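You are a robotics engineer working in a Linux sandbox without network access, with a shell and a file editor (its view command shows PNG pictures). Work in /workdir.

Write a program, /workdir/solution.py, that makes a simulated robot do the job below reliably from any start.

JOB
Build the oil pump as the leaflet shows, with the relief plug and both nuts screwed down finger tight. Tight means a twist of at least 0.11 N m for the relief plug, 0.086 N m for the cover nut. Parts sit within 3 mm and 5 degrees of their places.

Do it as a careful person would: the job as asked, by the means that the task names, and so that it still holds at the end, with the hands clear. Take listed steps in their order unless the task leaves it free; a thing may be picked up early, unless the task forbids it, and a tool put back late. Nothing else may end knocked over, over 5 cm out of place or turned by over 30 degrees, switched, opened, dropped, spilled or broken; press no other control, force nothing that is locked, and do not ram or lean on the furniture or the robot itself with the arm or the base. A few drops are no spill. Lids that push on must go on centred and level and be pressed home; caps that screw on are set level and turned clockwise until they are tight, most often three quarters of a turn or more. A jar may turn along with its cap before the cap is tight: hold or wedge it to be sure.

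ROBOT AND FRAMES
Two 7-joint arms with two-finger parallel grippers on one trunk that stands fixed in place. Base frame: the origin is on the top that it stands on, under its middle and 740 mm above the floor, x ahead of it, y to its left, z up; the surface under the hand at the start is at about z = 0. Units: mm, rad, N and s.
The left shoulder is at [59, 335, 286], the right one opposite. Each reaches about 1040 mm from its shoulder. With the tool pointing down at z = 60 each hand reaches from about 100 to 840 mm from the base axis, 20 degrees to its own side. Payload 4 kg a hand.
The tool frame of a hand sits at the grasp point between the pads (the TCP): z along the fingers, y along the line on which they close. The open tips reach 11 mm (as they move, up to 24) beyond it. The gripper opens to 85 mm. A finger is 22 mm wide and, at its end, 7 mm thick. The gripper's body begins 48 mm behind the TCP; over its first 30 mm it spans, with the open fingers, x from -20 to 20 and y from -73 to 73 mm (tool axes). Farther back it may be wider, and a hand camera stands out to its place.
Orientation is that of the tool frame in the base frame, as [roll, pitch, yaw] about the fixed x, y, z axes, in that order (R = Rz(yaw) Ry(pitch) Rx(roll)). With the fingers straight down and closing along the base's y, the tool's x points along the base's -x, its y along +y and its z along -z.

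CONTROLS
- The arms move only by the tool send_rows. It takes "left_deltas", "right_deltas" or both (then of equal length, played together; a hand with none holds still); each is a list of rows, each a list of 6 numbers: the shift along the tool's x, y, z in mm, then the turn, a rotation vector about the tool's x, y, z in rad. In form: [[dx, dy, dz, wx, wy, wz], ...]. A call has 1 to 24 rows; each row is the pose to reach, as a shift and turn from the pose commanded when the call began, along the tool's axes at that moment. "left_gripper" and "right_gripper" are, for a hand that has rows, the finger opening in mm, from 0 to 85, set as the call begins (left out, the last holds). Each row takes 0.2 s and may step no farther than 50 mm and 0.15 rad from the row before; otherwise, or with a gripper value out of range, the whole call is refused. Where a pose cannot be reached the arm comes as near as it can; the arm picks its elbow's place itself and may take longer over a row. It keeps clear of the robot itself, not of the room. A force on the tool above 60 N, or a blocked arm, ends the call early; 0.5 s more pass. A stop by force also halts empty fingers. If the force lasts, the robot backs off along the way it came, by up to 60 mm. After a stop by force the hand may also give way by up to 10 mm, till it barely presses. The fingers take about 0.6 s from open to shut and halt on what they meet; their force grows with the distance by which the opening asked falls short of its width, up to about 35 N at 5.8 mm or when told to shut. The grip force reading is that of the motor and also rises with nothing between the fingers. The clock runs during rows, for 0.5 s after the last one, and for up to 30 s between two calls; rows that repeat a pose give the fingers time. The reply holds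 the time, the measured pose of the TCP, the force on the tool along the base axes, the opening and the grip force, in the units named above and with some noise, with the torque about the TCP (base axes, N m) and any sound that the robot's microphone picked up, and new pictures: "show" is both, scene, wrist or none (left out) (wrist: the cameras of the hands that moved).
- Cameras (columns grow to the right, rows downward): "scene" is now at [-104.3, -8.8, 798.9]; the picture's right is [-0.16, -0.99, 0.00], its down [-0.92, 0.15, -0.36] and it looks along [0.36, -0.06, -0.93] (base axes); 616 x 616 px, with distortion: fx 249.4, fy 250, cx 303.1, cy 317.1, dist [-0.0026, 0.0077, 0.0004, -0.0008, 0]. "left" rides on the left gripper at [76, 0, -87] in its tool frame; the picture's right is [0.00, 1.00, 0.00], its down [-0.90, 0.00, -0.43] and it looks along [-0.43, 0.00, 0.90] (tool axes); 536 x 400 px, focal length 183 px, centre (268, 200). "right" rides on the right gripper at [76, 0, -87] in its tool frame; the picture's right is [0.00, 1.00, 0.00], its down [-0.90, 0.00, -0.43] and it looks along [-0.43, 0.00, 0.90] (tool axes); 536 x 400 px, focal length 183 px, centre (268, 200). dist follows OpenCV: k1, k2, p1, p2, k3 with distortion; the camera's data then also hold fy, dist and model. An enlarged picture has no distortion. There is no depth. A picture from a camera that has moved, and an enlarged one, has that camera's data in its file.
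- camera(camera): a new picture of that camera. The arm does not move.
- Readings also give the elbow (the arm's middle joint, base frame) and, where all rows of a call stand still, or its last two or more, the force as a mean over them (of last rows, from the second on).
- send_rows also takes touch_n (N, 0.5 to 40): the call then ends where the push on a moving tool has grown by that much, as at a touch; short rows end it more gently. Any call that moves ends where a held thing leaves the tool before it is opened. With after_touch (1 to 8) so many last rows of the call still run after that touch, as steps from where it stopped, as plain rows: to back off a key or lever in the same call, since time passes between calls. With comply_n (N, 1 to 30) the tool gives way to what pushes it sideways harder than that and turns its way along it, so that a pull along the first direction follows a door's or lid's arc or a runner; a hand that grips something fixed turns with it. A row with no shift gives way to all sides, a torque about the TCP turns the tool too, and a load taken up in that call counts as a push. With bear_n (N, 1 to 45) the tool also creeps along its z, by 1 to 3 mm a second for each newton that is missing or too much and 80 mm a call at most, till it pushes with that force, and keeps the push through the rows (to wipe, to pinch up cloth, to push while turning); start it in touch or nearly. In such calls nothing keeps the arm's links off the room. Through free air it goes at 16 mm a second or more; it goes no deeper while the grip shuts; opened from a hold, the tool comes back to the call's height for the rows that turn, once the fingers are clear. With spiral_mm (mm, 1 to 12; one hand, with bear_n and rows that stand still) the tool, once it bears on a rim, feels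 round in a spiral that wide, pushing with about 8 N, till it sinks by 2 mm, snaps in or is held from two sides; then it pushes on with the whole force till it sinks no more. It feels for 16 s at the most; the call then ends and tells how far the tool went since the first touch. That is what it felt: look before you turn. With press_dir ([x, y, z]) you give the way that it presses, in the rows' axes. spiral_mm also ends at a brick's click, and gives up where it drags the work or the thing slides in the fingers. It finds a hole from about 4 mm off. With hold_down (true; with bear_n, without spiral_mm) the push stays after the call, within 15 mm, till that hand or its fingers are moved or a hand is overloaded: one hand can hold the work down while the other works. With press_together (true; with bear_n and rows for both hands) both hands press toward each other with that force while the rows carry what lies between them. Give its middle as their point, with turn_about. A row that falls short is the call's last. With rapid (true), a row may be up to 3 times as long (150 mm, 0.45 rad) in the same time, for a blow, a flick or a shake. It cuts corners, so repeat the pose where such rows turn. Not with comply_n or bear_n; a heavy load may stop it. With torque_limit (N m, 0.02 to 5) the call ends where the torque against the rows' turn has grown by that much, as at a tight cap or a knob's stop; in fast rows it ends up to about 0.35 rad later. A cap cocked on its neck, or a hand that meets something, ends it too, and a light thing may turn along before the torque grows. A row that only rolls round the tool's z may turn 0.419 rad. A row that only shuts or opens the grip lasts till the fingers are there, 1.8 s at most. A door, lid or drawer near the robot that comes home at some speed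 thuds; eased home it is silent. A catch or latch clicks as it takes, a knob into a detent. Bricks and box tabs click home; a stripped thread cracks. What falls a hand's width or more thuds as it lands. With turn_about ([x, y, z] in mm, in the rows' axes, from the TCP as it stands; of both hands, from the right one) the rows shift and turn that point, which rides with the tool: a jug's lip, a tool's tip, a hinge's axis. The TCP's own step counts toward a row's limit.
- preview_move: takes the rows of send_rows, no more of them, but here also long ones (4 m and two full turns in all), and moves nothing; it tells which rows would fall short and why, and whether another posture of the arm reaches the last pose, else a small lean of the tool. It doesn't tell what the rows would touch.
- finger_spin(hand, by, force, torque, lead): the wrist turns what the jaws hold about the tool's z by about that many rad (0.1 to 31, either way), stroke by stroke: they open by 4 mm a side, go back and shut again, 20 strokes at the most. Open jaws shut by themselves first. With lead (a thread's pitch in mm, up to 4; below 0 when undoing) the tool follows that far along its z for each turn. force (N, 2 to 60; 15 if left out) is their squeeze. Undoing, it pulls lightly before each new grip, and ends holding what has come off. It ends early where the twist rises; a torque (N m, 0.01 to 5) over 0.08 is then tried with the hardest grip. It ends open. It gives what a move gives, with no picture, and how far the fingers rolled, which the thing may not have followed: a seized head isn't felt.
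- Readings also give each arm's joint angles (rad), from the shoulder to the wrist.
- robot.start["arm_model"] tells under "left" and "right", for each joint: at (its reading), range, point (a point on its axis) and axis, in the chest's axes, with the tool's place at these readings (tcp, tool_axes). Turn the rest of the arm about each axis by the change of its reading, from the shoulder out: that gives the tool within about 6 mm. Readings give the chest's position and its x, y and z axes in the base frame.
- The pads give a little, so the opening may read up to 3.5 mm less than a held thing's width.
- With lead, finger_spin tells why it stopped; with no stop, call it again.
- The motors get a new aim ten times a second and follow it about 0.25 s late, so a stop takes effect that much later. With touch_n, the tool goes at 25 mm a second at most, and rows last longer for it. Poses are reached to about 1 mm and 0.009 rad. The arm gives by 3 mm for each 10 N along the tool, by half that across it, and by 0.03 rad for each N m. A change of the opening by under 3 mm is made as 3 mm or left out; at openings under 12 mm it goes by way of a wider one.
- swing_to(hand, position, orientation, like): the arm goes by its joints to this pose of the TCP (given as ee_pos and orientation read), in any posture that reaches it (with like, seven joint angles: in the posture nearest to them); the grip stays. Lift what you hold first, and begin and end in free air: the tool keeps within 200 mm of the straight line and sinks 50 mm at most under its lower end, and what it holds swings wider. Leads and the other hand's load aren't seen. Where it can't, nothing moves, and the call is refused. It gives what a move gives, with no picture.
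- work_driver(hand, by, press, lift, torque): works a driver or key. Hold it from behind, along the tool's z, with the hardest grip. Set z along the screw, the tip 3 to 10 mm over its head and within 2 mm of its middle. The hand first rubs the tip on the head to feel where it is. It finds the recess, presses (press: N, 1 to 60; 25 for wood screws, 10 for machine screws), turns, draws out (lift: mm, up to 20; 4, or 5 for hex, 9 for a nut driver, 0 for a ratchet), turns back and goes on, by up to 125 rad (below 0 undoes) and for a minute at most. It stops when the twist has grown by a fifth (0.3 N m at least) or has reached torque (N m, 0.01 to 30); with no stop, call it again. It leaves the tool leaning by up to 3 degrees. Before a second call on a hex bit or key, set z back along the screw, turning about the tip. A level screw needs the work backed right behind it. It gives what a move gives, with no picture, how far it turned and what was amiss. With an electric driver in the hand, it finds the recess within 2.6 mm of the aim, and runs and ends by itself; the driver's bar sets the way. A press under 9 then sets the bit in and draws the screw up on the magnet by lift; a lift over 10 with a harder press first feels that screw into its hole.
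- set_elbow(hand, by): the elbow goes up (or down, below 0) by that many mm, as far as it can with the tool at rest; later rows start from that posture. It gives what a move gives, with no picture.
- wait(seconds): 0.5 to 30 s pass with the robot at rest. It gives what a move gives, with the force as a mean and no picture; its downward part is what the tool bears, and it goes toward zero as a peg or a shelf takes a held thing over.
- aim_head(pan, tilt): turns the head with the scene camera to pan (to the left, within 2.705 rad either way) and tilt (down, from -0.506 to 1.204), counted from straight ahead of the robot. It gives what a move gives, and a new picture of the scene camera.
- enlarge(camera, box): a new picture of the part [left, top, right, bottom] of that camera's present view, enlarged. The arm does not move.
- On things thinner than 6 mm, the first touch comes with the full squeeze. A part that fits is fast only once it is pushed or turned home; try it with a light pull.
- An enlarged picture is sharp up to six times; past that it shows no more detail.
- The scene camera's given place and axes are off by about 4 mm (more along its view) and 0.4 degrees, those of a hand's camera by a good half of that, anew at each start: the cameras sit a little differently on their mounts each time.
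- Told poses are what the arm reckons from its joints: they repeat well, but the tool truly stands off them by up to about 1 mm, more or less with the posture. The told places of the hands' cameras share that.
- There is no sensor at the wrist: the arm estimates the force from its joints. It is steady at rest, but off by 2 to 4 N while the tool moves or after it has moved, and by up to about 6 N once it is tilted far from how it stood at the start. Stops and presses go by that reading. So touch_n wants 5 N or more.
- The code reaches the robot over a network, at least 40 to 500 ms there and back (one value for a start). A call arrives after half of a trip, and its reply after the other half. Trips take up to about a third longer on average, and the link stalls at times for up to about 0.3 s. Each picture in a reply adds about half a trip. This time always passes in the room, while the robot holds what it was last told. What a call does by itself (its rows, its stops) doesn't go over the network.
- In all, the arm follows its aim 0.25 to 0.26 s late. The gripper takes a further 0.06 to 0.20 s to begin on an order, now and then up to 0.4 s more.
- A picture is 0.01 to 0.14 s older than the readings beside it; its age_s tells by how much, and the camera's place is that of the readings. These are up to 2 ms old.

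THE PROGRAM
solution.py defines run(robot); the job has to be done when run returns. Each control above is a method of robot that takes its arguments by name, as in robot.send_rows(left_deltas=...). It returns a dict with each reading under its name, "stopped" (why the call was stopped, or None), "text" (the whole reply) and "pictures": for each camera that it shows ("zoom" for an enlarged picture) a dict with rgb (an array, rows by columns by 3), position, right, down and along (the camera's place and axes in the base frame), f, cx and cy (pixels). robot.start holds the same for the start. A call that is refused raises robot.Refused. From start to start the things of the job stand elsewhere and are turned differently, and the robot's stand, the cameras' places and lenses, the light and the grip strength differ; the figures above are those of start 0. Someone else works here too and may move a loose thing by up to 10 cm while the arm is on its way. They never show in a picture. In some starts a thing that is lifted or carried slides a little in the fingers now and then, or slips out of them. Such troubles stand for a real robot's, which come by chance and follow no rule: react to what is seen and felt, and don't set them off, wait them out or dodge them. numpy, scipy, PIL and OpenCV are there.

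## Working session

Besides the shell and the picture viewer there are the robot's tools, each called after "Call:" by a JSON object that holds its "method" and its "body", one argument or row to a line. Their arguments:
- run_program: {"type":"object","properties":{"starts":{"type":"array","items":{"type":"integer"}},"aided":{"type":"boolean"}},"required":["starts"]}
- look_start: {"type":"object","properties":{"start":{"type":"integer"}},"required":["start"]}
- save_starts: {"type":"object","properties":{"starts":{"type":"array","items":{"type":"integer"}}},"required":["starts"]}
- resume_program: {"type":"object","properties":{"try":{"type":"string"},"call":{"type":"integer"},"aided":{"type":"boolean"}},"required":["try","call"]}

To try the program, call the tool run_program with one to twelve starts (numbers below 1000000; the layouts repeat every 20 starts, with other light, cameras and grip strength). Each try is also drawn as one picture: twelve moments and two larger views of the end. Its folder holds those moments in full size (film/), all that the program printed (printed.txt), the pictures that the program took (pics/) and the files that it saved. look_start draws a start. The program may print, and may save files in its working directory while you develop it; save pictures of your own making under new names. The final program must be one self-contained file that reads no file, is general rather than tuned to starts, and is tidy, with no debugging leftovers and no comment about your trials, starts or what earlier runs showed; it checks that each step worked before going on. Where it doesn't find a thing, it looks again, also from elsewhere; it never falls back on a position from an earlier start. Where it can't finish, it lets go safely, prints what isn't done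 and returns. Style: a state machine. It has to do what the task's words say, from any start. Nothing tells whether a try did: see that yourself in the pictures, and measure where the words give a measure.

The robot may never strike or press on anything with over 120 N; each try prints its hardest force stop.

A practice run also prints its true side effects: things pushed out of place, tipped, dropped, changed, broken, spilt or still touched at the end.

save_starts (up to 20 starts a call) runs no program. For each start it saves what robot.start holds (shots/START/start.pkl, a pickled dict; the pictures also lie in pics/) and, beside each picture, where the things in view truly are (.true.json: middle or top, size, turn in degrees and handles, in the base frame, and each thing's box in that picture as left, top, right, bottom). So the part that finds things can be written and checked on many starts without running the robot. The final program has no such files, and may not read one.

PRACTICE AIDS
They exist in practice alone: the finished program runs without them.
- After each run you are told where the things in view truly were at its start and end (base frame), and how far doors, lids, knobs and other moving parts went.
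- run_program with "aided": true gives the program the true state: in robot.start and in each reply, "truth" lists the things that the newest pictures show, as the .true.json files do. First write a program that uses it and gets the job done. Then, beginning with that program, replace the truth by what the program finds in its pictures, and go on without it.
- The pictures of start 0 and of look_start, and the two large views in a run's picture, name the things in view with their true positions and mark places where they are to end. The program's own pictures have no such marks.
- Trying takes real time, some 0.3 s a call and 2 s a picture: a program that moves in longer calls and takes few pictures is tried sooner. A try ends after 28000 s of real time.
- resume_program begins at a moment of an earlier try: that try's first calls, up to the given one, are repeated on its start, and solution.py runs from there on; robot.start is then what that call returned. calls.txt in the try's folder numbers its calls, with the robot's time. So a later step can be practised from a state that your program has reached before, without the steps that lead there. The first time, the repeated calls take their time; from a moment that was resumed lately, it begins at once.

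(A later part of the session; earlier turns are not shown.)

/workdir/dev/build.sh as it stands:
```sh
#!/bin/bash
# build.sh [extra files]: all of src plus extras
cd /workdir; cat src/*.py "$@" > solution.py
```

Call:
{"method": "run_program", "body": {
  "starts": [242,243,250,251,253,254,256,258,246,249,244,247]
}}

```text
start 242: the program ran to its end; ended at 1405 s after 458 calls; force stops 0; side effects: none; picture: runs/053_start242/film.png
truly, at the start (base frame, mm): drive gear middle [266.0, -237.0, 55.0], turned 78.0 degrees; idler gear middle [184.0, -84.0, 23.0], turned 99.0 degrees; relief plunger middle [445.0, -118.0, 10.0], turned 62.0 degrees; pump cover middle [393.0, 22.0, 14.0], turned -136.0 degrees; relief plug middle [312.0, -374.0, 21.0], turned 102.0 degrees; cover nut middle [397.0, -286.0, 6.0], turned 116.0 degrees; cover nut middle [432.0, -384.0, 6.0], turned 102.0 degrees; leaflet middle [613.0, -265.0, 133.0], turned -87.0 degrees; brake cleaner can middle [680.0, -700.0, 108.0], turned -70.0 degrees; relief valve holder middle [246.0, -416.0, 11.0], turned -107.0 degrees
truly, at the end (base frame, mm): drive gear middle [300.0, -153.0, 61.0], turned 87.0 degrees; idler gear middle [300.0, -187.0, 45.0], turned 74.0 degrees; relief plunger middle [366.0, -170.0, 28.0], turned 69.0 degrees; pump cover middle [300.0, -170.0, 71.0], turned -91.0 degrees; relief plug middle [366.0, -170.0, 82.0], turned 137.0 degrees; cover nut middle [276.0, -118.0, 71.0], turned 140.0 degrees; cover nut middle [324.0, -222.0, 71.0], turned 124.0 degrees; relief valve holder middle [246.0, -416.0, 11.0], turned -107.0 degrees
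Trouble: the right hand was stopped on its way: stopped in row 16 (right hand): the held thing left the tool; the commanded pose is now the measured one
The pump is built.

start 243: the program ran to its end; ended at 1432 s after 576 calls; force stops 0; side effects: none; picture: runs/053_start243/film.png
truly, at the start (base frame, mm): drive gear middle [221.0, -193.0, 43.0], turned 60.0 degrees; idler gear middle [147.0, -58.0, 13.0], turned -161.0 degrees; relief plunger middle [426.0, -181.0, 10.0], turned 152.0 degrees; relief spring middle [353.0, -147.0, 28.0], turned -82.0 degrees; pump cover middle [422.0, 90.0, 14.0], turned 39.0 degrees; relief plug middle [375.0, -204.0, 23.0], turned -40.0 degrees; cover nut middle [361.0, -68.0, 6.0], turned -52.0 degrees; leaflet middle [594.0, -357.0, 133.0], turned -82.0 degrees; relief valve holder middle [295.0, -385.0, 11.0], turned -90.0 degrees; oil filter middle [680.0, 230.0, 55.0], turned -90.0 degrees; brake cleaner can middle [680.0, -700.0, 108.0], turned -70.0 degrees
truly, at the end (base frame, mm): drive gear middle [300.0, -153.0, 61.0], turned 50.0 degrees; relief plunger middle [366.0, -170.0, 28.0], turned 142.0 degrees; relief spring middle [365.0, -170.0, 54.0], turned 101.0 degrees; pump cover middle [299.0, -170.0, 71.0], turned -90.0 degrees; relief plug middle [366.0, -170.0, 82.0], turned 0.0 degrees; cover nut middle [324.0, -222.0, 71.0], turned -71.0 degrees; cover nut middle [276.0, -118.0, 71.0], turned 64.0 degrees
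Trouble: there is no way to take the relief spring as it lies
Trouble: there is no way to take the relief spring as it lies
Trouble: something is in the way under the cover nut
Trouble: something is in the way under the cover nut
Trouble: something is in the way under the cover nut
The pump is built.

start 250: the program ran to its end; ended at 1260 s after 396 calls; force stops 0; side effects: none; picture: runs/053_start250/film.png
truly, at the start (base frame, mm): drive gear middle [322.0, 161.0, 53.0], turned -27.0 degrees; idler gear middle [194.0, 133.0, 13.0], turned -117.0 degrees; relief plunger middle [457.0, -179.0, 10.0], turned -162.0 degrees; relief spring middle [199.0, -150.0, 16.0], turned 178.0 degrees; pump cover middle [601.0, 189.0, 14.0], turned 25.0 degrees; relief plug middle [307.0, -181.0, 11.0], turned -104.0 degrees; cover nut middle [458.0, -122.0, 6.0], turned -113.0 degrees; cover nut middle [361.0, -130.0, 18.0], turned -144.0 degrees; pump gear holder middle [297.0, 151.0, 13.0], turned -85.0 degrees; leaflet middle [624.0, -165.0, 133.0], turned -87.0 degrees; relief valve holder middle [295.0, -285.0, 11.0], turned -90.0 degrees; oil filter middle [680.0, 330.0, 55.0], turned -90.0 degrees; engine oil bottle middle [670.0, 450.0, 112.0], turned -82.0 degrees
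truly, at the end (base frame, mm): drive gear middle [300.0, -53.0, 61.0], turned -37.0 degrees; relief plunger middle [366.0, -71.0, 28.0], turned -153.0 degrees; pump cover middle [299.0, -70.0, 71.0], turned -90.0 degrees; relief plug middle [366.0, -70.0, 82.0], turned -74.0 degrees; cover nut middle [324.0, -122.0, 71.0], turned -130.0 degrees; cover nut middle [276.0, -18.0, 71.0], turned 4.0 degrees
Trouble: the right hand was stopped on its way: stopped in row 8 (right hand): the held thing left the tool; the commanded pose is now the measured one
The pump is built.

start 251: the program ran to its end; ended at 1212 s after 398 calls; force stops 0; side effects: none; picture: runs/053_start251/film.png
truly, at the start (base frame, mm): drive gear middle [508.0, 480.0, 43.0], turned -105.0 degrees; idler gear middle [392.0, 167.0, 19.0], turned 72.0 degrees; relief plunger middle [252.0, 348.0, 10.0], turned -73.0 degrees; relief spring middle [199.0, 60.0, 16.0], turned 90.0 degrees; pump cover middle [662.0, 195.0, 14.0], turned 63.0 degrees; relief plug middle [152.0, 191.0, 21.0], turned 45.0 degrees; cover nut middle [438.0, 245.0, 8.0], turned 131.0 degrees; cover nut middle [188.0, 1.0, 6.0], turned -162.0 degrees; leaflet middle [426.0, -66.0, 133.0], turned -142.0 degrees; pump gear holder middle [411.0, 452.0, 13.0], turned -150.0 degrees; relief valve holder middle [87.0, 148.0, 11.0], turned -149.0 degrees
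truly, at the end (base frame, mm): drive gear middle [316.0, 245.0, 61.0], turned -137.0 degrees; idler gear middle [292.0, 221.0, 45.0], turned 101.0 degrees; relief plunger middle [350.0, 187.0, 28.0], turned -113.0 degrees; relief spring middle [350.0, 187.0, 54.0], turned 100.0 degrees; pump cover middle [304.0, 234.0, 71.0], turned -135.0 degrees; relief plug middle [351.0, 187.0, 82.0], turned 32.0 degrees; cover nut middle [324.0, 287.0, 71.0], turned 139.0 degrees; cover nut middle [284.0, 180.0, 71.0], turned -146.0 degrees; brake cleaner can middle [198.0, -410.0, 108.0], turned -115.0 degrees
Trouble: the relief plunger is not where it was
The pump is built.

start 253: the program ran to its end; ended at 1698 s after 562 calls; force stops 0; side effects: none; picture: runs/053_start253/film.png
truly, at the start (base frame, mm): drive gear middle [152.0, -219.0, 43.0], turned -173.0 degrees; idler gear middle [194.0, -56.0, 13.0], turned 77.0 degrees; relief plunger middle [226.0, -254.0, 10.0], turned -6.0 degrees; relief spring middle [446.0, -417.0, 26.0], turned 129.0 degrees; pump cover middle [180.0, 133.0, 14.0], turned -163.0 degrees; relief plug middle [614.0, -417.0, 11.0], turned -70.0 degrees; cover nut middle [336.0, -259.0, 18.0], turned -147.0 degrees; cover nut middle [582.0, -391.0, 6.0], turned 34.0 degrees; relief valve holder middle [416.0, -413.0, 11.0], turned -11.0 degrees; leaflet middle [653.0, -117.0, 133.0], turned -37.0 degrees; pump gear holder middle [137.0, -114.0, 13.0], turned -57.0 degrees
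truly, at the end (base frame, mm): drive gear middle [320.0, -179.0, 61.0], turned -150.0 degrees; idler gear middle [344.0, -203.0, 45.0], turned 78.0 degrees; relief plunger middle [379.0, -144.0, 28.0], turned 35.0 degrees; relief spring middle [380.0, -144.0, 54.0], turned -171.0 degrees; pump cover middle [333.0, -191.0, 71.0], turned -45.0 degrees; relief plug middle [379.0, -144.0, 82.0], turned 1.0 degrees; cover nut middle [279.0, -171.0, 71.0], turned -114.0 degrees; cover nut middle [386.0, -211.0, 71.0], turned 49.0 degrees; engine oil bottle middle [226.0, 438.0, 112.0], turned -37.0 degrees; copper grease can middle [64.0, 601.0, 108.0], turned -60.0 degrees; brake fluid bottle middle [0.0, 679.0, 88.0], turned -45.0 degrees; oil filter middle [318.0, 361.0, 55.0], turned -45.0 degrees
Trouble: the right hand was stopped on its way: stopped in row 13 (right hand): the held thing left the tool; the commanded pose is now the measured one
Trouble: the relief plug is not in its seat
Trouble: the right hand was stopped on its way: stopped in row 10 (right hand): the held thing left the tool; the commanded pose is now the measured one
Trouble: the relief plug is not in its seat
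The pump is built.

start 254: the program ran to its end; ended at 1114 s after 364 calls; force stops 0; side effects: none; picture: runs/053_start254/film.png
truly, at the start (base frame, mm): drive gear middle [349.0, 157.0, 43.0], turned -169.0 degrees; idler gear middle [313.0, 421.0, 23.0], turned -153.0 degrees; relief plunger middle [80.0, 101.0, 10.0], turned 99.0 degrees; relief spring middle [188.0, -32.0, 16.0], turned 103.0 degrees; pump cover middle [438.0, 399.0, 14.0], turned -7.0 degrees; relief plug middle [145.0, 35.0, 11.0], turned 19.0 degrees; cover nut middle [190.0, 229.0, 6.0], turned 91.0 degrees; cover nut middle [340.0, -30.0, 16.0], turned -64.0 degrees; engine oil bottle middle [620.0, 650.0, 112.0], turned -82.0 degrees; leaflet middle [556.0, -102.0, 133.0], turned -93.0 degrees; relief valve holder middle [316.0, -97.0, 11.0], turned -110.0 degrees; oil filter middle [630.0, 530.0, 55.0], turned -90.0 degrees; copper grease can middle [620.0, 880.0, 108.0], turned -105.0 degrees; pump gear holder middle [282.0, 346.0, 13.0], turned -95.0 degrees
truly, at the end (base frame, mm): drive gear middle [250.0, 147.0, 61.0], turned -165.0 degrees; idler gear middle [250.0, 113.0, 45.0], turned 111.0 degrees; pump cover middle [251.0, 130.0, 71.0], turned -91.0 degrees; relief plug middle [316.0, 130.0, 82.0], turned 0.0 degrees; cover nut middle [226.0, 182.0, 71.0], turned 93.0 degrees; cover nut middle [274.0, 78.0, 71.0], turned -56.0 degrees
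Trouble: the fingers did not close on the cover nut
The pump is built.

start 256: the program ran to its end; ended at 1201 s after 368 calls; force stops 0; side effects: none; picture: runs/053_start256/film.png
truly, at the start (base frame, mm): drive gear middle [227.0, 210.0, 43.0], turned -17.0 degrees; idler gear middle [447.0, 163.0, 13.0], turned 107.0 degrees; relief plunger middle [351.0, -3.0, 10.0], turned 133.0 degrees; relief spring middle [382.0, -228.0, 16.0], turned -163.0 degrees; pump cover middle [517.0, 304.0, 14.0], turned -153.0 degrees; relief plug middle [226.0, -160.0, 11.0], turned -77.0 degrees; cover nut middle [140.0, -93.0, 16.0], turned -94.0 degrees; cover nut middle [222.0, 156.0, 6.0], turned 8.0 degrees; leaflet middle [595.0, -70.0, 133.0], turned -92.0 degrees; relief valve holder middle [184.0, -67.0, 11.0], turned -67.0 degrees; pump gear holder middle [295.0, 345.0, 13.0], turned -90.0 degrees
truly, at the end (base frame, mm): drive gear middle [300.0, 147.0, 61.0], turned -22.0 degrees; idler gear middle [300.0, 113.0, 45.0], turned 112.0 degrees; relief plunger middle [366.0, 130.0, 28.0], turned 144.0 degrees; relief spring middle [367.0, 130.0, 54.0], turned -127.0 degrees; pump cover middle [300.0, 131.0, 71.0], turned -90.0 degrees; relief plug middle [366.0, 130.0, 82.0], turned 30.0 degrees; cover nut middle [324.0, 78.0, 71.0], turned -56.0 degrees; cover nut middle [276.0, 182.0, 71.0], turned -12.0 degrees
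The pump is built.

start 258: the program ran to its end; ended at 1168 s after 387 calls; force stops 0; side effects: none; picture: runs/053_start258/film.png
truly, at the start (base frame, mm): drive gear middle [348.0, 402.0, 19.0], turned -92.0 degrees; idler gear middle [253.0, 477.0, 23.0], turned -123.0 degrees; relief plunger middle [355.0, 305.0, 10.0], turned 72.0 degrees; relief spring middle [199.0, -113.0, 6.0], turned -10.0 degrees; pump cover middle [421.0, 462.0, 14.0], turned -102.0 degrees; relief plug middle [327.0, 237.0, 23.0], turned -1.0 degrees; cover nut middle [378.0, 206.0, 6.0], turned 29.0 degrees; cover nut middle [253.0, -156.0, 6.0], turned -34.0 degrees; oil filter middle [630.0, 580.0, 55.0], turned -90.0 degrees; engine oil bottle middle [620.0, 700.0, 112.0], turned -82.0 degrees; leaflet middle [552.0, 143.0, 133.0], turned -84.0 degrees; pump gear holder middle [217.0, 423.0, 13.0], turned -83.0 degrees; relief valve holder middle [164.0, -3.0, 11.0], turned -100.0 degrees
truly, at the end (base frame, mm): drive gear middle [250.0, 197.0, 61.0], turned -113.0 degrees; idler gear middle [250.0, 163.0, 45.0], turned 167.0 degrees; relief plunger middle [316.0, 180.0, 28.0], turned 33.0 degrees; pump cover middle [251.0, 180.0, 71.0], turned -90.0 degrees; relief plug middle [316.0, 180.0, 82.0], turned 15.0 degrees; cover nut middle [226.0, 232.0, 71.0], turned 49.0 degrees; cover nut middle [274.0, 128.0, 71.0], turned -26.0 degrees; pump gear holder middle [217.0, 423.0, 13.0], turned -83.0 degrees
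The pump is built.

start 246: the program ran to its end; ended at 1219 s after 542 calls; force stops 0; side effects: none; picture: runs/053_start246/film.png
truly, at the start (base frame, mm): drive gear middle [330.0, 391.0, 43.0], turned -72.0 degrees; idler gear middle [395.0, 358.0, 13.0], turned 90.0 degrees; relief plunger middle [124.0, 72.0, 10.0], turned -37.0 degrees; relief spring middle [107.0, 186.0, 16.0], turned -52.0 degrees; pump cover middle [387.0, 231.0, 14.0], turned -61.0 degrees; relief plug middle [273.0, -147.0, 11.0], turned 70.0 degrees; cover nut middle [157.0, -210.0, 6.0], turned -74.0 degrees; engine oil bottle middle [570.0, 650.0, 112.0], turned -82.0 degrees; oil filter middle [580.0, 530.0, 55.0], turned -90.0 degrees; leaflet middle [430.0, -88.0, 133.0], turned -83.0 degrees; copper grease can middle [570.0, 880.0, 108.0], turned -105.0 degrees; relief valve holder middle [167.0, -68.0, 11.0], turned -83.0 degrees
truly, at the end (base frame, mm): drive gear middle [200.0, 147.0, 61.0], turned -130.0 degrees; idler gear middle [220.0, 125.0, 70.0], turned 47.0 degrees; relief plunger middle [124.0, 72.0, 10.0], turned -37.0 degrees; relief spring middle [107.0, 186.0, 16.0], turned -52.0 degrees; pump cover middle [387.0, 231.0, 14.0], turned -61.0 degrees; relief plug middle [273.0, -147.0, 11.0], turned 70.0 degrees; cover nut middle [157.0, -210.0, 6.0], turned -74.0 degrees
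Trouble: the left hand was stopped on its way: stopped in row 15 (left hand): the held thing left the tool; the commanded pose is now the measured one
Trouble: the idler gear is not in its seat
Not done: idler gear, relief plunger, relief spring, relief plug, pump cover, cover nut, cover nut.

start 249: the program ran to its end; ended at 1202 s after 561 calls; force stops 0; side effects: none; picture: runs/053_start249/film.png
truly, at the start (base frame, mm): drive gear middle [334.0, 230.0, 43.0], turned 134.0 degrees; idler gear middle [380.0, 400.0, 13.0], turned -82.0 degrees; relief plunger middle [76.0, 44.0, 10.0], turned -158.0 degrees; relief spring middle [315.0, 120.0, 16.0], turned 11.0 degrees; pump cover middle [351.0, 531.0, 14.0], turned 111.0 degrees; relief plug middle [266.0, 176.0, 23.0], turned 68.0 degrees; cover nut middle [100.0, 199.0, 8.0], turned 114.0 degrees; cover nut middle [284.0, -79.0, 6.0], turned -172.0 degrees; leaflet middle [496.0, 120.0, 133.0], turned -93.0 degrees; pump gear holder middle [195.0, 445.0, 13.0], turned -90.0 degrees; oil filter middle [580.0, 630.0, 55.0], turned -90.0 degrees; relief valve holder middle [195.0, 15.0, 11.0], turned -90.0 degrees; engine oil bottle middle [570.0, 750.0, 112.0], turned -82.0 degrees
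truly, at the end (base frame, mm): drive gear middle [200.0, 247.0, 61.0], turned 137.0 degrees; idler gear middle [200.0, 213.0, 45.0], turned -155.0 degrees; relief plunger middle [222.0, -162.0, 10.0], turned -165.0 degrees; relief spring middle [315.0, 120.0, 16.0], turned 11.0 degrees; pump cover middle [351.0, 531.0, 14.0], turned 111.0 degrees; relief plug middle [266.0, 176.0, 23.0], turned 68.0 degrees; cover nut middle [100.0, 199.0, 8.0], turned 114.0 degrees; cover nut middle [284.0, -79.0, 6.0], turned -172.0 degrees; pump gear holder middle [195.0, 445.0, 13.0], turned -90.0 degrees
Trouble: the left hand was stopped on its way: stopped in row 5 (left hand): the held thing left the tool; the commanded pose is now the measured one
Trouble: the left hand was stopped on its way: stopped in row 5 (left hand): the held thing left the tool; the commanded pose is now the measured one
Trouble: the right hand was stopped on its way: stopped in row 10 (right hand): the held thing left the tool; the commanded pose is now the measured one
Trouble: the left hand was stopped on its way: stopped in row 5 (left hand): the held thing left the tool; the commanded pose is now the measured one
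Not done: relief plunger, relief spring, relief plug, pump cover, cover nut, cover nut.

start 244: the program ran to its end; ended at 1205 s after 402 calls; force stops 0; side effects: none; picture: runs/053_start244/film.png
truly, at the start (base frame, mm): drive gear middle [448.0, -99.0, 43.0], turned 0.0 degrees; idler gear middle [275.0, 331.0, 19.0], turned 156.0 degrees; relief plunger middle [184.0, 101.0, 10.0], turned 138.0 degrees; relief spring middle [345.0, -283.0, 16.0], turned -109.0 degrees; pump cover middle [523.0, 270.0, 14.0], turned -96.0 degrees; relief plug middle [396.0, -89.0, 11.0], turned -35.0 degrees; cover nut middle [288.0, -216.0, 16.0], turned -145.0 degrees; cover nut middle [321.0, 100.0, 18.0], turned -167.0 degrees; leaflet middle [599.0, -117.0, 133.0], turned -90.0 degrees; pump gear holder middle [304.0, 252.0, 13.0], turned -120.0 degrees; relief valve holder middle [241.0, -192.0, 11.0], turned -90.0 degrees; oil filter middle [680.0, 430.0, 55.0], turned -90.0 degrees
truly, at the end (base frame, mm): drive gear middle [300.0, 47.0, 61.0], turned 0.0 degrees; idler gear middle [300.0, 13.0, 45.0], turned 123.0 degrees; relief plunger middle [366.0, 30.0, 28.0], turned 92.0 degrees; relief spring middle [366.0, 30.0, 54.0], turned -65.0 degrees; pump cover middle [300.0, 29.0, 71.0], turned -90.0 degrees; relief plug middle [366.0, 30.0, 82.0], turned 0.0 degrees; cover nut middle [324.0, -22.0, 71.0], turned -161.0 degrees; cover nut middle [276.0, 82.0, 71.0], turned 168.0 degrees
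The pump is built.

start 247: the program ran to its end; ended at 1194 s after 371 calls; force stops 0; side effects: none; picture: runs/053_start247/film.png
truly, at the start (base frame, mm): drive gear middle [217.0, 110.0, 43.0], turned 5.0 degrees; idler gear middle [362.0, 189.0, 25.0], turned -113.0 degrees; relief plunger middle [449.0, 215.0, 10.0], turned -114.0 degrees; relief spring middle [150.0, 231.0, 16.0], turned 38.0 degrees; pump cover middle [541.0, 350.0, 14.0], turned -178.0 degrees; relief plug middle [217.0, 46.0, 11.0], turned 148.0 degrees; cover nut middle [232.0, -195.0, 6.0], turned 147.0 degrees; cover nut middle [398.0, -4.0, 6.0], turned -141.0 degrees; leaflet middle [587.0, -80.0, 133.0], turned -82.0 degrees; relief valve holder middle [295.0, -85.0, 11.0], turned -90.0 degrees; pump gear holder middle [295.0, 345.0, 13.0], turned -90.0 degrees; oil filter middle [680.0, 530.0, 55.0], turned -90.0 degrees; engine oil bottle middle [670.0, 650.0, 112.0], turned -82.0 degrees
truly, at the end (base frame, mm): drive gear middle [300.0, 147.0, 61.0], turned 0.0 degrees; idler gear middle [300.0, 113.0, 45.0], turned -90.0 degrees; relief plunger middle [366.0, 130.0, 28.0], turned -128.0 degrees; pump cover middle [300.0, 130.0, 71.0], turned -90.0 degrees; relief plug middle [366.0, 130.0, 82.0], turned -149.0 degrees; cover nut middle [276.0, 182.0, 71.0], turned 171.0 degrees; cover nut middle [324.0, 78.0, 71.0], turned -145.0 degrees
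Trouble: the relief plug is not where it was
The pump is built.
```

```bash
cd /workdir && for s in 246 249; do echo == $s; ls runs/053_start$s | head; ls runs/053_start$s/pics | wc -l; wc -l runs/053_start$s/calls.txt; done; sed -n 95,175p runs/053_start246/calls.txt | cut -c1-170; cat dev/hook.py dev/off.py
```

```text
== 246
calls.txt
film
film.png
pics
printed.txt
solution.py
374
542 runs/053_start246/calls.txt
== 249
calls.txt
film
film.png
pics
printed.txt
solution.py
280
561 runs/053_start249/calls.txt
95 192.8 s send_rows
96 192.8 s enlarge
97 193.0 s preview_move
98 196.7 s send_rows
99 196.8 s enlarge
100 202.2 s preview_move
101 204.3 s send_rows
102 204.4 s enlarge
103 204.6 s preview_move
104 208.4 s send_rows
105 212.1 s send_rows
106 212.2 s enlarge
107 212.5 s preview_move
108 217.5 s send_rows
109 222.2 s send_rows
110 222.3 s enlarge
111 230.8 s preview_move
112 235.4 s send_rows
113 239.9 s send_rows
114 244.1 s send_rows
115 244.2 s enlarge
116 244.5 s preview_move
117 249.1 s send_rows
118 253.4 s send_rows
119 253.5 s enlarge
120 253.7 s preview_move
121 257.5 s send_rows
122 257.5 s enlarge
123 258.5 s preview_move
124 262.2 s send_rows
125 266.4 s send_rows
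126 272.3 s swing_to
127 273.7 s aim_head
128 273.8 s enlarge
129 273.9 s enlarge
130 274.0 s enlarge
131 274.1 s enlarge
132 274.1 s enlarge
133 274.2 s enlarge
134 274.3 s enlarge
135 287.9 s swing_to
136 288.0 s preview_move
137 290.9 s send_rows
138 291.0 s enlarge
139 291.4 s preview_move
140 294.6 s send_rows
141 294.6 s enlarge
142 294.9 s preview_move
143 297.9 s send_rows
144 300.8 s send_rows
145 300.9 s enlarge
146 301.2 s preview_move
147 305.4 s send_rows
148 305.4 s enlarge
149 312.0 s preview_move
150 315.5 s send_rows
151 315.6 s enlarge
152 318.6 s send_rows
153 319.7 s send_rows
154 319.9 s preview_move
155 323.9 s send_rows
156 324.0 s enlarge
157 326.3 s send_rows
158 326.3 s enlarge
159 328.8 s send_rows
160 332.1 s send_rows
161 332.9 s send_rows
162 342.6 s send_rows
163 343.3 s send_rows
164 345.1 s send_rows
165 345.8 s send_rows
166 346.8 s send_rows
167 347.9 s send_rows
168 348.1 s preview_move
169 350.0 s send_rows
170 351.4 s send_rows
171 351.4 s enlarge
172 351.6 s preview_move
173 355.4 s send_rows
174 355.4 s enlarge
175 358.1 s preview_move

# ---- development hooks
import pickle,time,os,traceback
np.set_printoptions(precision=2,suppress=True,linewidth=220)
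CLK=[0.0,0]; JOB=[]
def log(*a): open('log.txt','a').write(f'{CLK[0]:6.1f} '+' '.join(f'{x:.2f}' if isinstance(x,float) else str(x) for x in a)+'\n')
VIEWS=[]
_enl=Camera.enlarge
def _enlarge(self,place,point,radius,in_front=()):
    v=_enl(self,place,point,radius,in_front); v.n=len(VIEWS); VIEWS.append(0); return v
Camera.enlarge=_enlarge
def pk(v): return dict(pic={k:x for k,x in v.picture.items() if k!='rgb'},png=cv2.imencode('.png',v.rgb)[1],told=v.told,clear=np.packbits(v.clear),cam=v.camera.name,corr=v.camera.correction,tint=v.camera.bench_tint,n=v.n)
SH={PUMP:'PUMP',LEAFLET:'LEAFLET',GEAR_HOLDER:'GEAR_HOLDER',RELIEF_HOLDER:'RELIEF_HOLDER',DRIVE:'DRIVE',IDLER:'IDLER',PLUNGER:'PLUNGER',SPRING:'SPRING',PLUG:'PLUG',COVER:'COVER',NUT:'NUT'}
def pb(b): return b and (SH[b.shape],b.pose)
def pbench():
    b=JOB[0].bench; return dict(pump=pb(b.pump),leaflet=pb(b.leaflet),holders=[pb(x) for x in b.holders],parts=[pb(x) for x in b.parts],seated=[pb(x) for x in b.seated],unknown=np.packbits(b.unknown),bare=np.packbits(b.bare))
def dump(tag,views,bodies,**more):
    pickle.dump(dict(tag=tag,views=[pk(v) for v in views],bodies=[pb(b) for b in bodies],bench=pbench(),**more),open(f'v{views[0].n:03d}_{tag}.pkl','wb'))
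def deg(R): return np.degrees(rotvec(R))
def desc(b): return b and f'{b.shape.name.split()[-1]} {b.middle} t{np.degrees(np.arccos(np.clip(b.axis[2],-1,1))):.0f}'
_read=Hand.read
def _rd(self,reply):
    _read(self,reply); CLK[0]=reply['clock']
    for k in reply:
        if any(w in k for w in('sound','hear','left the','micro')): log('  !!',k,reply[k])
Hand.read=_rd
def _reaches(self,poses):
    some = [poses[int(k)] for k in np.linspace(0, len(poses) - 1, min(len(poses), 24))]
    t=self.robot.preview_move(**{f"{self.side}_deltas": self.rows(some)})["text"]
    if 'fall short' in t: log('  PREVIEW',poses[-1][:3,3],t[:260].replace('\n',' '))
    return 'fall short' not in t
Hand.reaches=_reaches
_send=Hand.send
def _sd(self,poses,opening=None,**o):
    e=_send(self,poses,opening,**o)
    if e or o or self.load or opening==0:
        d=inverse(poses[-1])@self.at; x=[f'{k}: {v}' for k,v in self.reply.items() if not k.startswith(('left_','right_','chest','head','text','clock','pictures','truth','stopped','left joints','right joints'))]
        foot=apply(inverse(JOB[0].bench.pump.pose),self.held.pose[:3,3]) if self.load else self.at[:3,3]
        log('   send',len(poses),','.join(o),'foot' if self.load else 'at',foot,'err',d[:3,3],deg(d[:3,:3]),'w',float(self.width),'F',np.array(self.reply[f'{self.side}_ft_force']),(e or '').replace('the force on the tool changed by as much as was asked','TOUCH').split('; the comm')[0][:120],*x)
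    return e
Hand.send=_sd
_tr=travel
def travel(hand,bench,goal,opening=None,then=()):
    a=hand.at[:3,3].round(); ok=_tr(hand,bench,goal,opening,then)
    if ok:
        wrist=hand.at[:3,3]-WRIST_BACK*hand.at[:3,2]; span=np.linalg.norm(wrist-hand.shoulder); line=(wrist-hand.shoulder)/span; along=(span**2+UPPER_ARM**2-FOREARM**2)/(2*span)
        e=hand.shoulder+along*line+np.sqrt(max(UPPER_ARM**2-along**2,1))*unit(UP-line*line[2])
        log('   travel',hand.side,JOB[0].state.name,a,hand.at[:3,3].round(),hand.joints,hand.elbow.round(),'off',round(np.linalg.norm(e-hand.elbow)))
    return ok
_sw=Hand.swing_to
def _swing(self,T):
    j=self.joints; t=CLK[0]; _sw(self,T); log('   swing',self.side,j,'->',self.joints,float(CLK[0]-t))
Hand.swing_to=_swing
_spin=Hand.spin
def _sp(self,*a):
    r=_spin(self,*a); log('   spin',a,'foot',apply(inverse(JOB[0].bench.pump.pose),self.held.pose[:3,3]),'tilt',float(np.degrees(np.arccos(-self.at[2,2]))),'w',float(self.width),self.reply.get('fingers rolled'),self.reply.get('strokes'),self.reply['stopped'],self.joints,self.elbow.round()); return r
Hand.spin=_sp
_rec=recognise
def recognise(spot,views,bench):
    b=_rec(spot,views,bench); log('  spot',views[0].n,spot.kinds[0].name.split()[-1],spot.middle,float(spot.merit),'->',desc(b),support(b,views,bench.near(b.middle,80)) if b else '')
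    dump('rec',views,[b],spot=([SH[k] for k in spot.kinds],spot.middle,spot.merit,spot.reach)); return b
_cal=calibrate
def calibrate(p,views):
    b=_cal(p,views); c=views[0].camera.correction; log('  cal',views[0].n,b.pose[:3,3],float(np.degrees(heading(b.pose[:3,0]))),support(b,views),c[:3,3],deg(c[:3,:3])); dump('cal',views,[b]); return b
_fih=find_in_hand
def find_in_hand(hand,view,others):
    q,b=_fih(hand,view,others); h=hand.held; A=hand.at[:3,:3]
    log('  in hand',view.n,q,support(h,[view],others),'shift',(b.middle-h.middle)@A,'turn',deg(b.pose[:3,:3]@h.pose[:3,:3].T)@A); dump('hand',[view],[b,h],at=hand.at,width=hand.width); return q,b
_fis=find_in_seat
def find_in_seat(step,home,views,others):
    q,b=_fis(step,home,views,others); d=inverse(JOB[0].bench.pump.pose)@b.pose
    log('  in seat',views[0].n,q,d[:3,3]-[*step.at,step.home],'turn',deg(b.pose[:3,:3]@home[:3,:3].T),'colour',colour_share(b,views,others)); dump('seat',views,[b],home=home,step=STEPS.index(step)); return q,b
_bf=best_fit
def best_fit(bodies,views,reaches,doubt,others=(),frame=None):
    q,b=_bf(bodies,views,reaches,doubt,others,frame)
    if doubt is RESTING: log('  hover',views[0].n,q,b.middle-bodies[0].middle,deg(b.pose[:3,:3]@bodies[0].pose[:3,:3].T)); dump('hover',views,[b,bodies[0]])
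    return q,b
_fit=fit
def fit(body,views,reaches,doubt=FREE,others=(),frame=None,camera_doubt=None):
    b=_fit(body,views,reaches,doubt,others,frame,camera_doubt)
    if doubt is NEARLY_FIXED: log('  pump',support(b,views,others),(b.pose@inverse(body.pose)@frame-frame)[:3,3],deg(b.pose[:3,:3]@body.pose[:3,:3].T)[2:])
    return b
_ns=Job.note_spots
def _note(self,views):
    n=len(self.spots); _ns(self,views); log('  spots',views[0].n,[(s.kinds[0].name.split()[-1][:5],*map(int,s.middle[:2]),round(float(s.merit),1)) for s in self.spots[n:]][:24]); dump('spots',views,[])
Job.note_spots=_note
def _wrap(name):
    f=getattr(Job,name)
    def g(self):
        if name not in('find','search'): log(name.upper(),self.steps[0].kind.name if self.steps else '',self.hand and self.hand.side)
        try: r=f(self)
        except Exception as e:
            log('TROUBLE',name,repr(e)[:300])
            if not isinstance(e,(Trouble,self.robot.Refused)): log(traceback.format_exc())
            raise
        if name=='choose':
            p=self.plan; T=p.grasp; log('  plan',p.hand.side,'seat' if p.seats else 'STAGE',desc(p.part),'lean',float(np.degrees(np.arccos(np.clip(-T[2,2],-1,1)))),'w',p.grip.width,float(p.opening),'tips',float(p.grip.corners[:,2].min()))
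        return r
    setattr(Job,name,g)
for _s in State:
    if _s is not State.END: _wrap(_s.name.lower())
import io,zlib,base64,copy,sys,types
class Counting:
    def __init__(s,r): s.r=r; s.start=r.start; s.Refused=r.Refused
    def __getattr__(s,k):
        def call(**a):
            out=getattr(s.r,k)(**a); CLK[1]+=1; return out
        return call
def freeze(job):
    m=sys.modules.setdefault(Job.__module__,types.ModuleType('x'))
    for n in('Hand','Camera','Bench','Body','Plan','Grip','Spot'): setattr(m,n,globals()[n])
    class P(pickle.Pickler):
        def persistent_id(s,o):
            if o is job.robot: return 'robot'
            if isinstance(o,Shape): return SH.get(o) or ('POST' if o is POST else 'COLUMN')
            if o is job.overview: return 'list'
            if o is job.head_aims: return 'aims'
            if o is job.bench.cells: return 'cells'
            if isinstance(o,Step): return f'step{STEPS.index(o)}'
            if isinstance(o,np.ndarray) and o.ndim==3 and o.dtype==np.uint8: return f'zeros{o.shape}'
            if isinstance(o,(Iterator,State)): return 'iter'
    b=io.BytesIO(); P(b).dump(job.__dict__); return zlib.compress(b.getvalue())
def thaw(data,robot):
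    class U(pickle.Unpickler):
        def find_class(s,m,n): return globals()[n] if n in('Hand','Camera','Bench','Body','Plan','Grip','Spot') else super().find_class(m,n)
        def persistent_load(s,k):
            if k.startswith('zeros'): return np.zeros(eval(k[5:]),np.uint8)
            if k.startswith('step'): return STEPS[int(k[4:])]
            return dict(robot=robot,list=[],aims=itertools.cycle(HEAD_AIMS),iter=iter(()),cells=Bench([]).cells).get(k,globals().get(k))
    j=Job.__new__(Job); j.failed=[]; j.felt_home=j.tight=False; j.__dict__.update(U(io.BytesIO(zlib.decompress(data))).load()); return j
def _keep(name):
    f=getattr(Job,name)
    def g(self):
        try: open(f's{CLK[1]:04d}_{name}.z','wb').write(freeze(self))
        except Exception as e: log('freeze failed',repr(e))
        return f(self)
    setattr(Job,name,g)
for _s in('find','choose','seat','screw','check','set_down','drag','push_home'): _keep(_s)
def run(robot):
    t0=time.time(); robot=Counting(robot); first=State.START
    if 'FROZEN' in globals(): j=thaw(base64.b64decode(FROZEN[0]),robot); first=State[FROZEN[1]]; CLK[1]=FROZEN[2]
    else: j=Job(robot)
    JOB.append(j)
    if 'experiment' in globals(): experiment(j)
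    else: j.state=first; j.run()
    print(f'clock {CLK[0]:.0f} views {len(VIEWS)} real {time.time()-t0:.0f}')
"""offline helpers"""
import pickle,glob,time,types,sys
for f in sorted(glob.glob('src/*.py')): exec(compile(open(f).read(),f,'exec'))
def cam(lens=None):
    c=Camera.__new__(Camera); c.correction=np.eye(4); c.bench_tint=np.zeros(2); c.lens=lens; return c
def draw(view,bodies,k=1,others=(),crop=None):
    im=cv2.resize(view.rgb[...,::-1].copy(),None,fx=k,fy=k,interpolation=cv2.INTER_CUBIC)
    for b in bodies:
        for u in (view.project(b.edges(view.eye,others)[0])+.5)*k-.5:
            if abs(u).max()<1e4: cv2.circle(im,(int(u[0]*8),int(u[1]*8)),6,(255,0,255),-1,cv2.LINE_AA,3)
    if crop is not None:
        u=(view.project(crop[0])+.5)*k; r=int(crop[1]/view.pixel_size(crop[0])*k); im=cv2.resize(cv2.getRectSubPix(im,(2*r,2*r),tuple(map(float,u))),(crop[2],crop[2]),interpolation=cv2.INTER_AREA)
    return im
PAL={'red':(0,0,255),'blue':(255,80,0),'brass':(0,255,255),'grey':(200,200,200),'bench':(40,70,100)}
def classes(view):
    im=np.zeros_like(view.rgb)
    for n,m in view.colours.items():
        if n in PAL: im[m]=PAL[n]
    return im
def sheet(ims,cols,name='dev/v.png',w=None):
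    if w: ims=[cv2.resize(i,(w,int(w*i.shape[0]/i.shape[1])),interpolation=cv2.INTER_AREA) for i in ims]
    H=max(i.shape[0] for i in ims);W=max(i.shape[1] for i in ims)
    ims=[np.pad(i,((0,H-i.shape[0]),(0,W-i.shape[1]),(0,0))) for i in ims]; ims+=[ims[0]*0]*(-len(ims)%cols)
    cv2.imwrite(name,np.vstack([np.hstack(ims[i:i+cols]) for i in range(0,len(ims),cols)]))
def label(im,t,y=14): return cv2.putText(np.ascontiguousarray(im),str(t),(3,y),0,.5,(255,255,255),1,cv2.LINE_AA)
def survey(s):
    d=pickle.load(open(f'data/survey{s}.pkl','rb')); c=cam(d['scene']); w=View(d['wide'],c)
    c.learn_bench(w,lattice((150,500,0),10)+[270,0,0])
    return d,c,w,[View(t,c) for t in d['tiles']]
def unpack(v,cams,opening=85):
    p,bits,name=v
    if name=='scene':
        w=View(p,cams[name]); w.clear=np.unpackbits(bits)[:w.clear.size].reshape(w.clear.shape)>0; return w
    w=View(p,cams[name],[apply(p['tool'],q) for q,_ in gripper_pieces(opening)[:11]])
    w.told[:3,3]=apply(p['tool'],[76,0,-87])
    return w
SETS=[2,3,4,5,6,9,10,11,12,13,14,18]
def load(s):
    d=pickle.load(open(f'data/close{s}.pkl','rb')); b=pickle.load(open(f'data/bench{s}.pkl','rb')); cams={n:cam() for n in('left','right','scene')}
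    for n,c in b['corr'].items(): cams[n].correction=c; cams[n].bench_tint=d['scene_tint'] if n=='scene' else d['cal'][n]['tint']
    bench=Bench([np.array([59,335,286.]),np.array([59,-335,286.])]); bench.pump=Body(PUMP,b['pump']); bench.leaflet=Body(LEAFLET,b['leaf'])
    bench.holders=[Body(GEAR_HOLDER if g else RELIEF_HOLDER,T) for g,T in b['holders']]
    return d,cams,bench
def ub(b): return b and Body(globals()[b[0]],b[1])
def uv(d,cams):
    c=cams.setdefault(d['cam'],cam()); c.correction=d['corr'].copy(); c.bench_tint=d['tint']; c.name=d['cam']
    v=View(dict(d['pic'],rgb=cv2.imdecode(d['png'],1)),c); v.told=d['told']; v.clear=np.unpackbits(d['clear'])[:v.clear.size].reshape(v.clear.shape)>0; v.n=d['n']; return v
def rundir(r,s=None): return sorted(glob.glob(f'runs/{int(r):03d}_start{s if s is not None else "*"}'))[0]
def undump(f):
    d=pickle.load(open(f,'rb')); cams={}; d['views']=[uv(v,cams) for v in d['views']]; d['bodies']=[ub(b) for b in d['bodies']]; x=d['bench']
    b=Bench([np.array([59,335,286.]),np.array([59,-335,286.])]); b.pump,b.leaflet=ub(x['pump']),ub(x['leaflet'])
    b.holders,b.parts,b.seated=([ub(y) for y in x[k]] for k in('holders','parts','seated'))
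    b.unknown,b.bare=(np.unpackbits(x[k])[:b.bare.size].reshape(b.bare.shape)>0 for k in('unknown','bare')); d['bench']=b; return d
def get(r,s,n): return undump(glob.glob(f'{rundir(r,s)}/v{int(n):03d}_*.pkl')[0])
KINDS = (DRIVE, IDLER, PLUNGER, SPRING, PLUG, COVER, NUT)
def nudge(T, six): return pose(T[:3, 3] + six[:3], rot(six[3:]) @ T[:3, :3])
```

View /workdir/runs/053_start246/film.png

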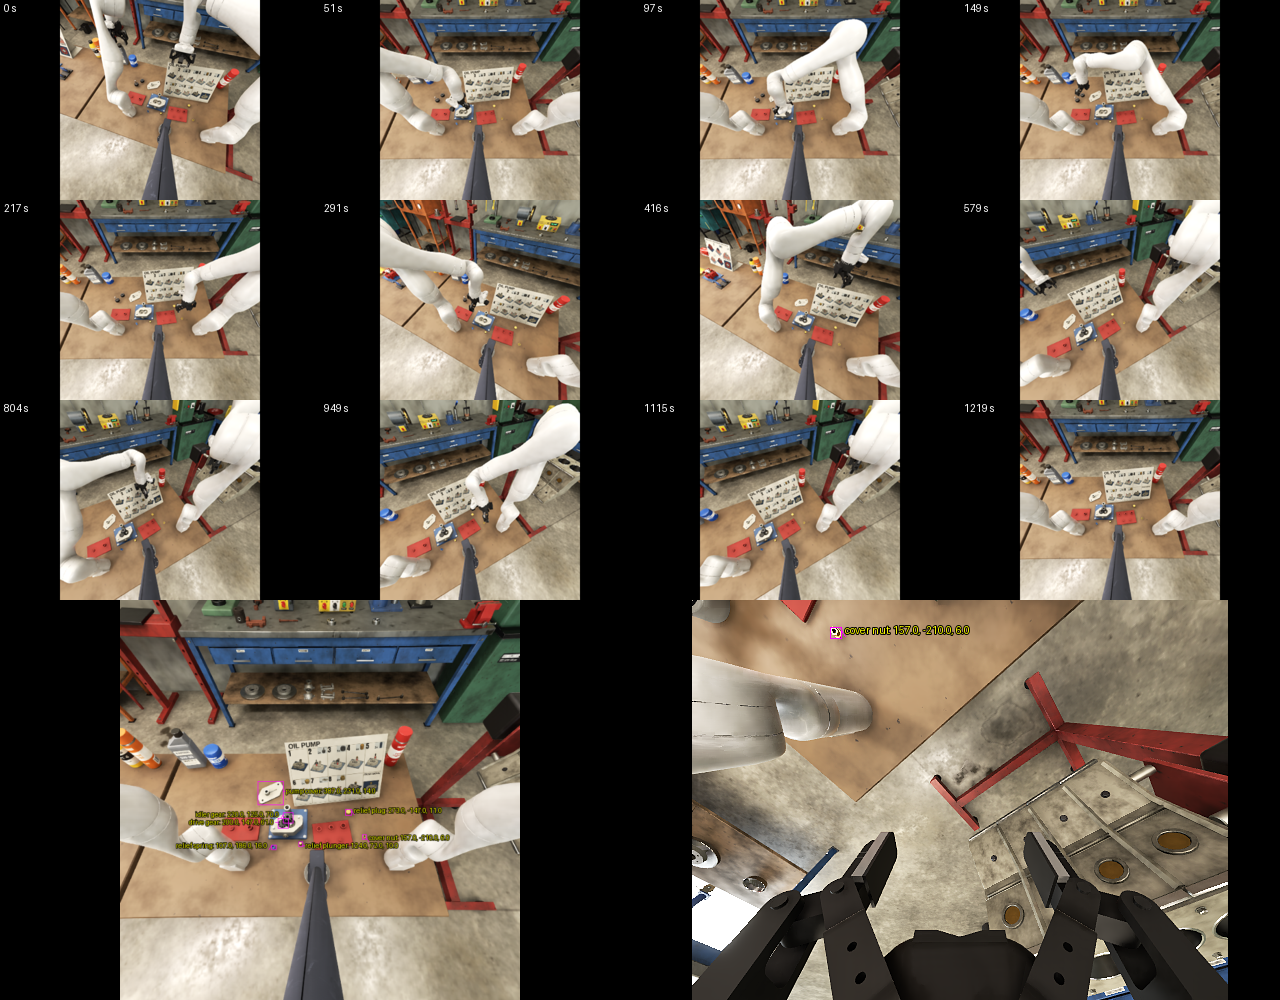

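View /workdir/runs/053_start249/film.png

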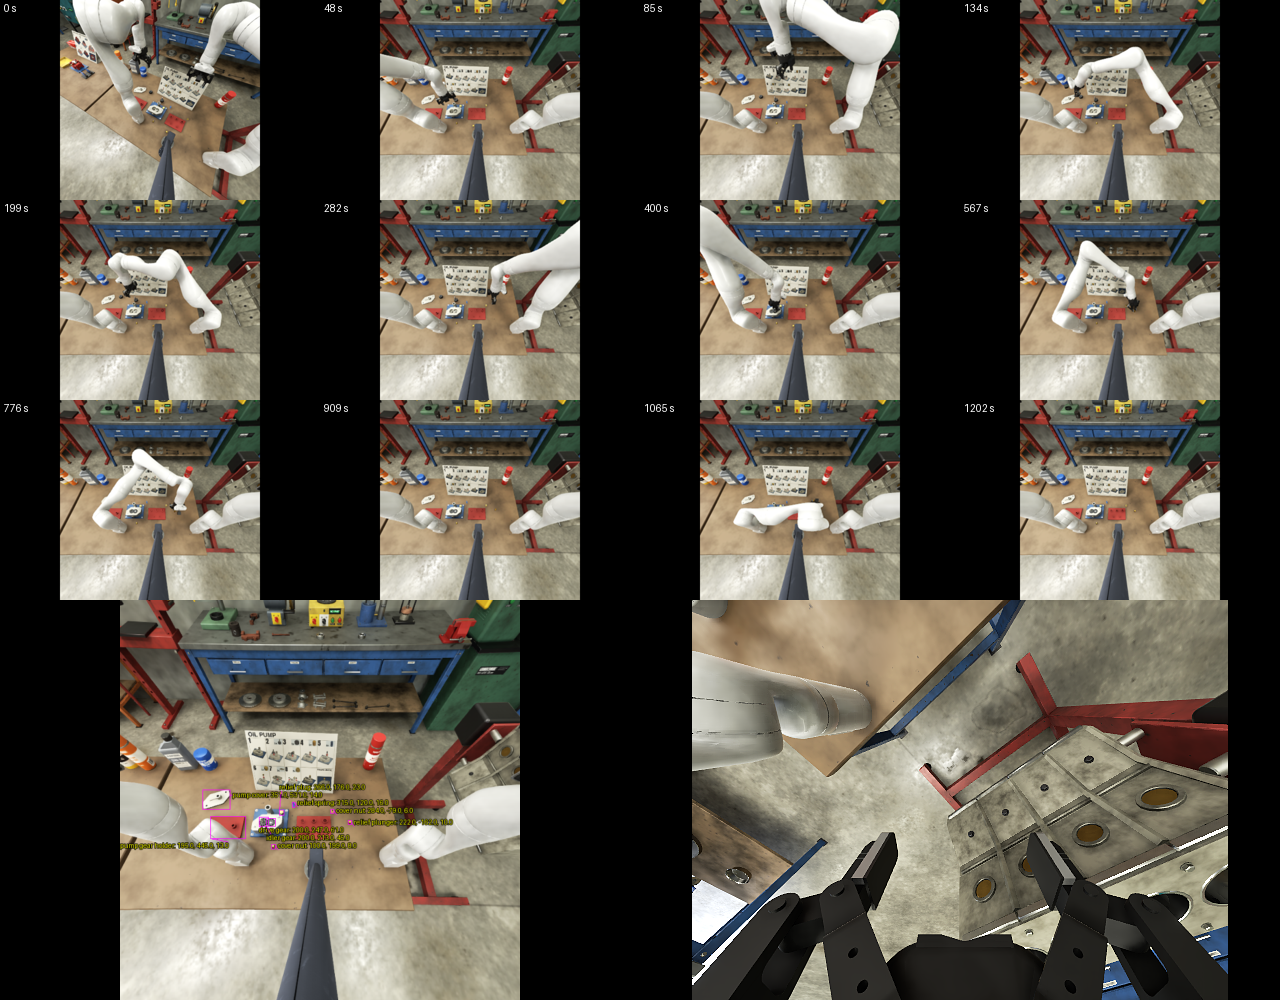

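```bash
cd /workdir && awk '{print $1,$2,$4}' runs/053_start249/calls.txt | sed -n 195,400p | awk '{printf "%s:%s:%s ", $1,int($2),substr($3,1,5)} END{print ""}' | fold -w 200; ls runs/053_start249/pics | sed -n 1,10p; ls runs/053_start249/pics | tail -5; cat runs/053_start249/pics/$(ls runs/053_start249/pics | grep json | sed -n 80p)
```

```text
195:462:previ 196:466:send_ 197:466:enlar 198:467:previ 199:471:send_ 200:471:enlar 201:476:previ 202:479:send_ 203:479:enlar 204:482:send_ 205:484:send_ 206:484:previ 207:485:send_ 208:487:wait 209:4
88:previ 210:492:send_ 211:495:send_ 212:497:swing 213:504:swing 214:505:previ 215:509:send_ 216:509:enlar 217:510:previ 218:512:send_ 219:512:enlar 220:513:previ 221:517:send_ 222:517:enlar 223:518:p
revi 224:522:send_ 225:522:enlar 226:527:previ 227:532:send_ 228:538:swing 229:545:swing 230:545:previ 231:551:send_ 232:553:send_ 233:553:enlar 234:556:send_ 235:558:send_ 236:558:previ 237:563:send_
 238:563:enlar 239:566:send_ 240:567:send_ 241:569:send_ 242:569:previ 243:572:send_ 244:574:send_ 245:574:enlar 246:575:previ 247:579:send_ 248:579:enlar 249:580:previ 250:584:send_ 251:584:enlar 252
:589:previ 253:592:send_ 254:592:enlar 255:595:send_ 256:597:send_ 257:597:previ 258:599:send_ 259:600:enlar 260:602:send_ 261:603:send_ 262:605:send_ 263:605:previ 264:608:send_ 265:609:send_ 266:610
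:enlar 267:610:previ 268:614:send_ 269:615:enlar 270:615:previ 271:620:send_ 272:625:send_ 273:625:enlar 274:630:previ 275:635:send_ 276:640:send_ 277:640:enlar 278:644:send_ 279:645:send_ 280:645:pre
vi 281:647:send_ 282:648:enlar 283:650:send_ 284:651:send_ 285:653:send_ 286:653:previ 287:656:send_ 288:658:send_ 289:658:enlar 290:659:previ 291:663:send_ 292:663:enlar 293:664:previ 294:668:send_ 2
95:668:enlar 296:673:previ 297:677:send_ 298:681:send_ 299:681:enlar 300:684:send_ 301:686:send_ 302:686:previ 303:688:send_ 304:689:enlar 305:691:send_ 306:692:send_ 307:694:send_ 308:694:previ 309:6
97:send_ 310:699:send_ 311:699:enlar 312:700:previ 313:704:send_ 314:704:enlar 315:705:previ 316:709:send_ 317:709:enlar 318:714:previ 319:717:send_ 320:720:send_ 321:720:enlar 322:724:send_ 323:725:s
end_ 324:725:previ 325:728:send_ 326:728:enlar 327:730:send_ 328:731:send_ 329:733:send_ 330:734:previ 331:736:send_ 332:738:send_ 333:738:enlar 334:739:previ 335:743:send_ 336:743:enlar 337:744:previ
 338:748:send_ 339:748:enlar 340:753:previ 341:758:send_ 342:762:send_ 343:762:enlar 344:766:send_ 345:767:send_ 346:767:previ 347:770:send_ 348:770:enlar 349:772:send_ 350:774:send_ 351:775:send_ 352
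:776:previ 353:778:send_ 354:780:send_ 355:780:enlar 356:781:previ 357:785:send_ 358:785:enlar 359:786:previ 360:790:send_ 361:790:enlar 362:795:previ 363:800:send_ 364:804:send_ 365:804:enlar 366:808
:send_ 367:809:send_ 368:809:previ 369:812:send_ 370:812:enlar 371:814:send_ 372:816:send_ 373:817:send_ 374:818:previ 375:820:send_ 376:822:send_ 377:822:enlar 378:823:previ 379:827:send_ 380:827:enl
ar 381:828:previ 382:832:send_ 383:832:enlar 384:837:previ 385:840:send_ 386:843:send_ 387:843:enlar 388:847:send_ 389:848:send_ 390:849:previ 391:851:send_ 392:851:enlar 393:853:send_ 394:855:send_ 3
95:856:send_ 396:857:previ 397:859:send_ 398:861:send_ 399:861:enlar 400:862:previ 
000_left.json
000_left.png
000_right.json
000_right.png
000_scene.json
000_scene.png
007_scene.json
007_scene.png
008_zoom.json
008_zoom.png
600_zoom.png
603_zoom.json
603_zoom.png
606_zoom.json
606_zoom.png
{"position": [155.8, -123.3, 161.1], "right": [0.5, 0.8661, 0.0007], "down": [0.7829, -0.4523, 0.4273], "along": [0.3704, -0.213, -0.9041], "f": 1090.1, "cx": 268.0, "cy": 179.2, "age_s": 0.017}
```

```bash
cd /workdir && dev/build.sh dev/hook.py
```

```text
(no output)
```

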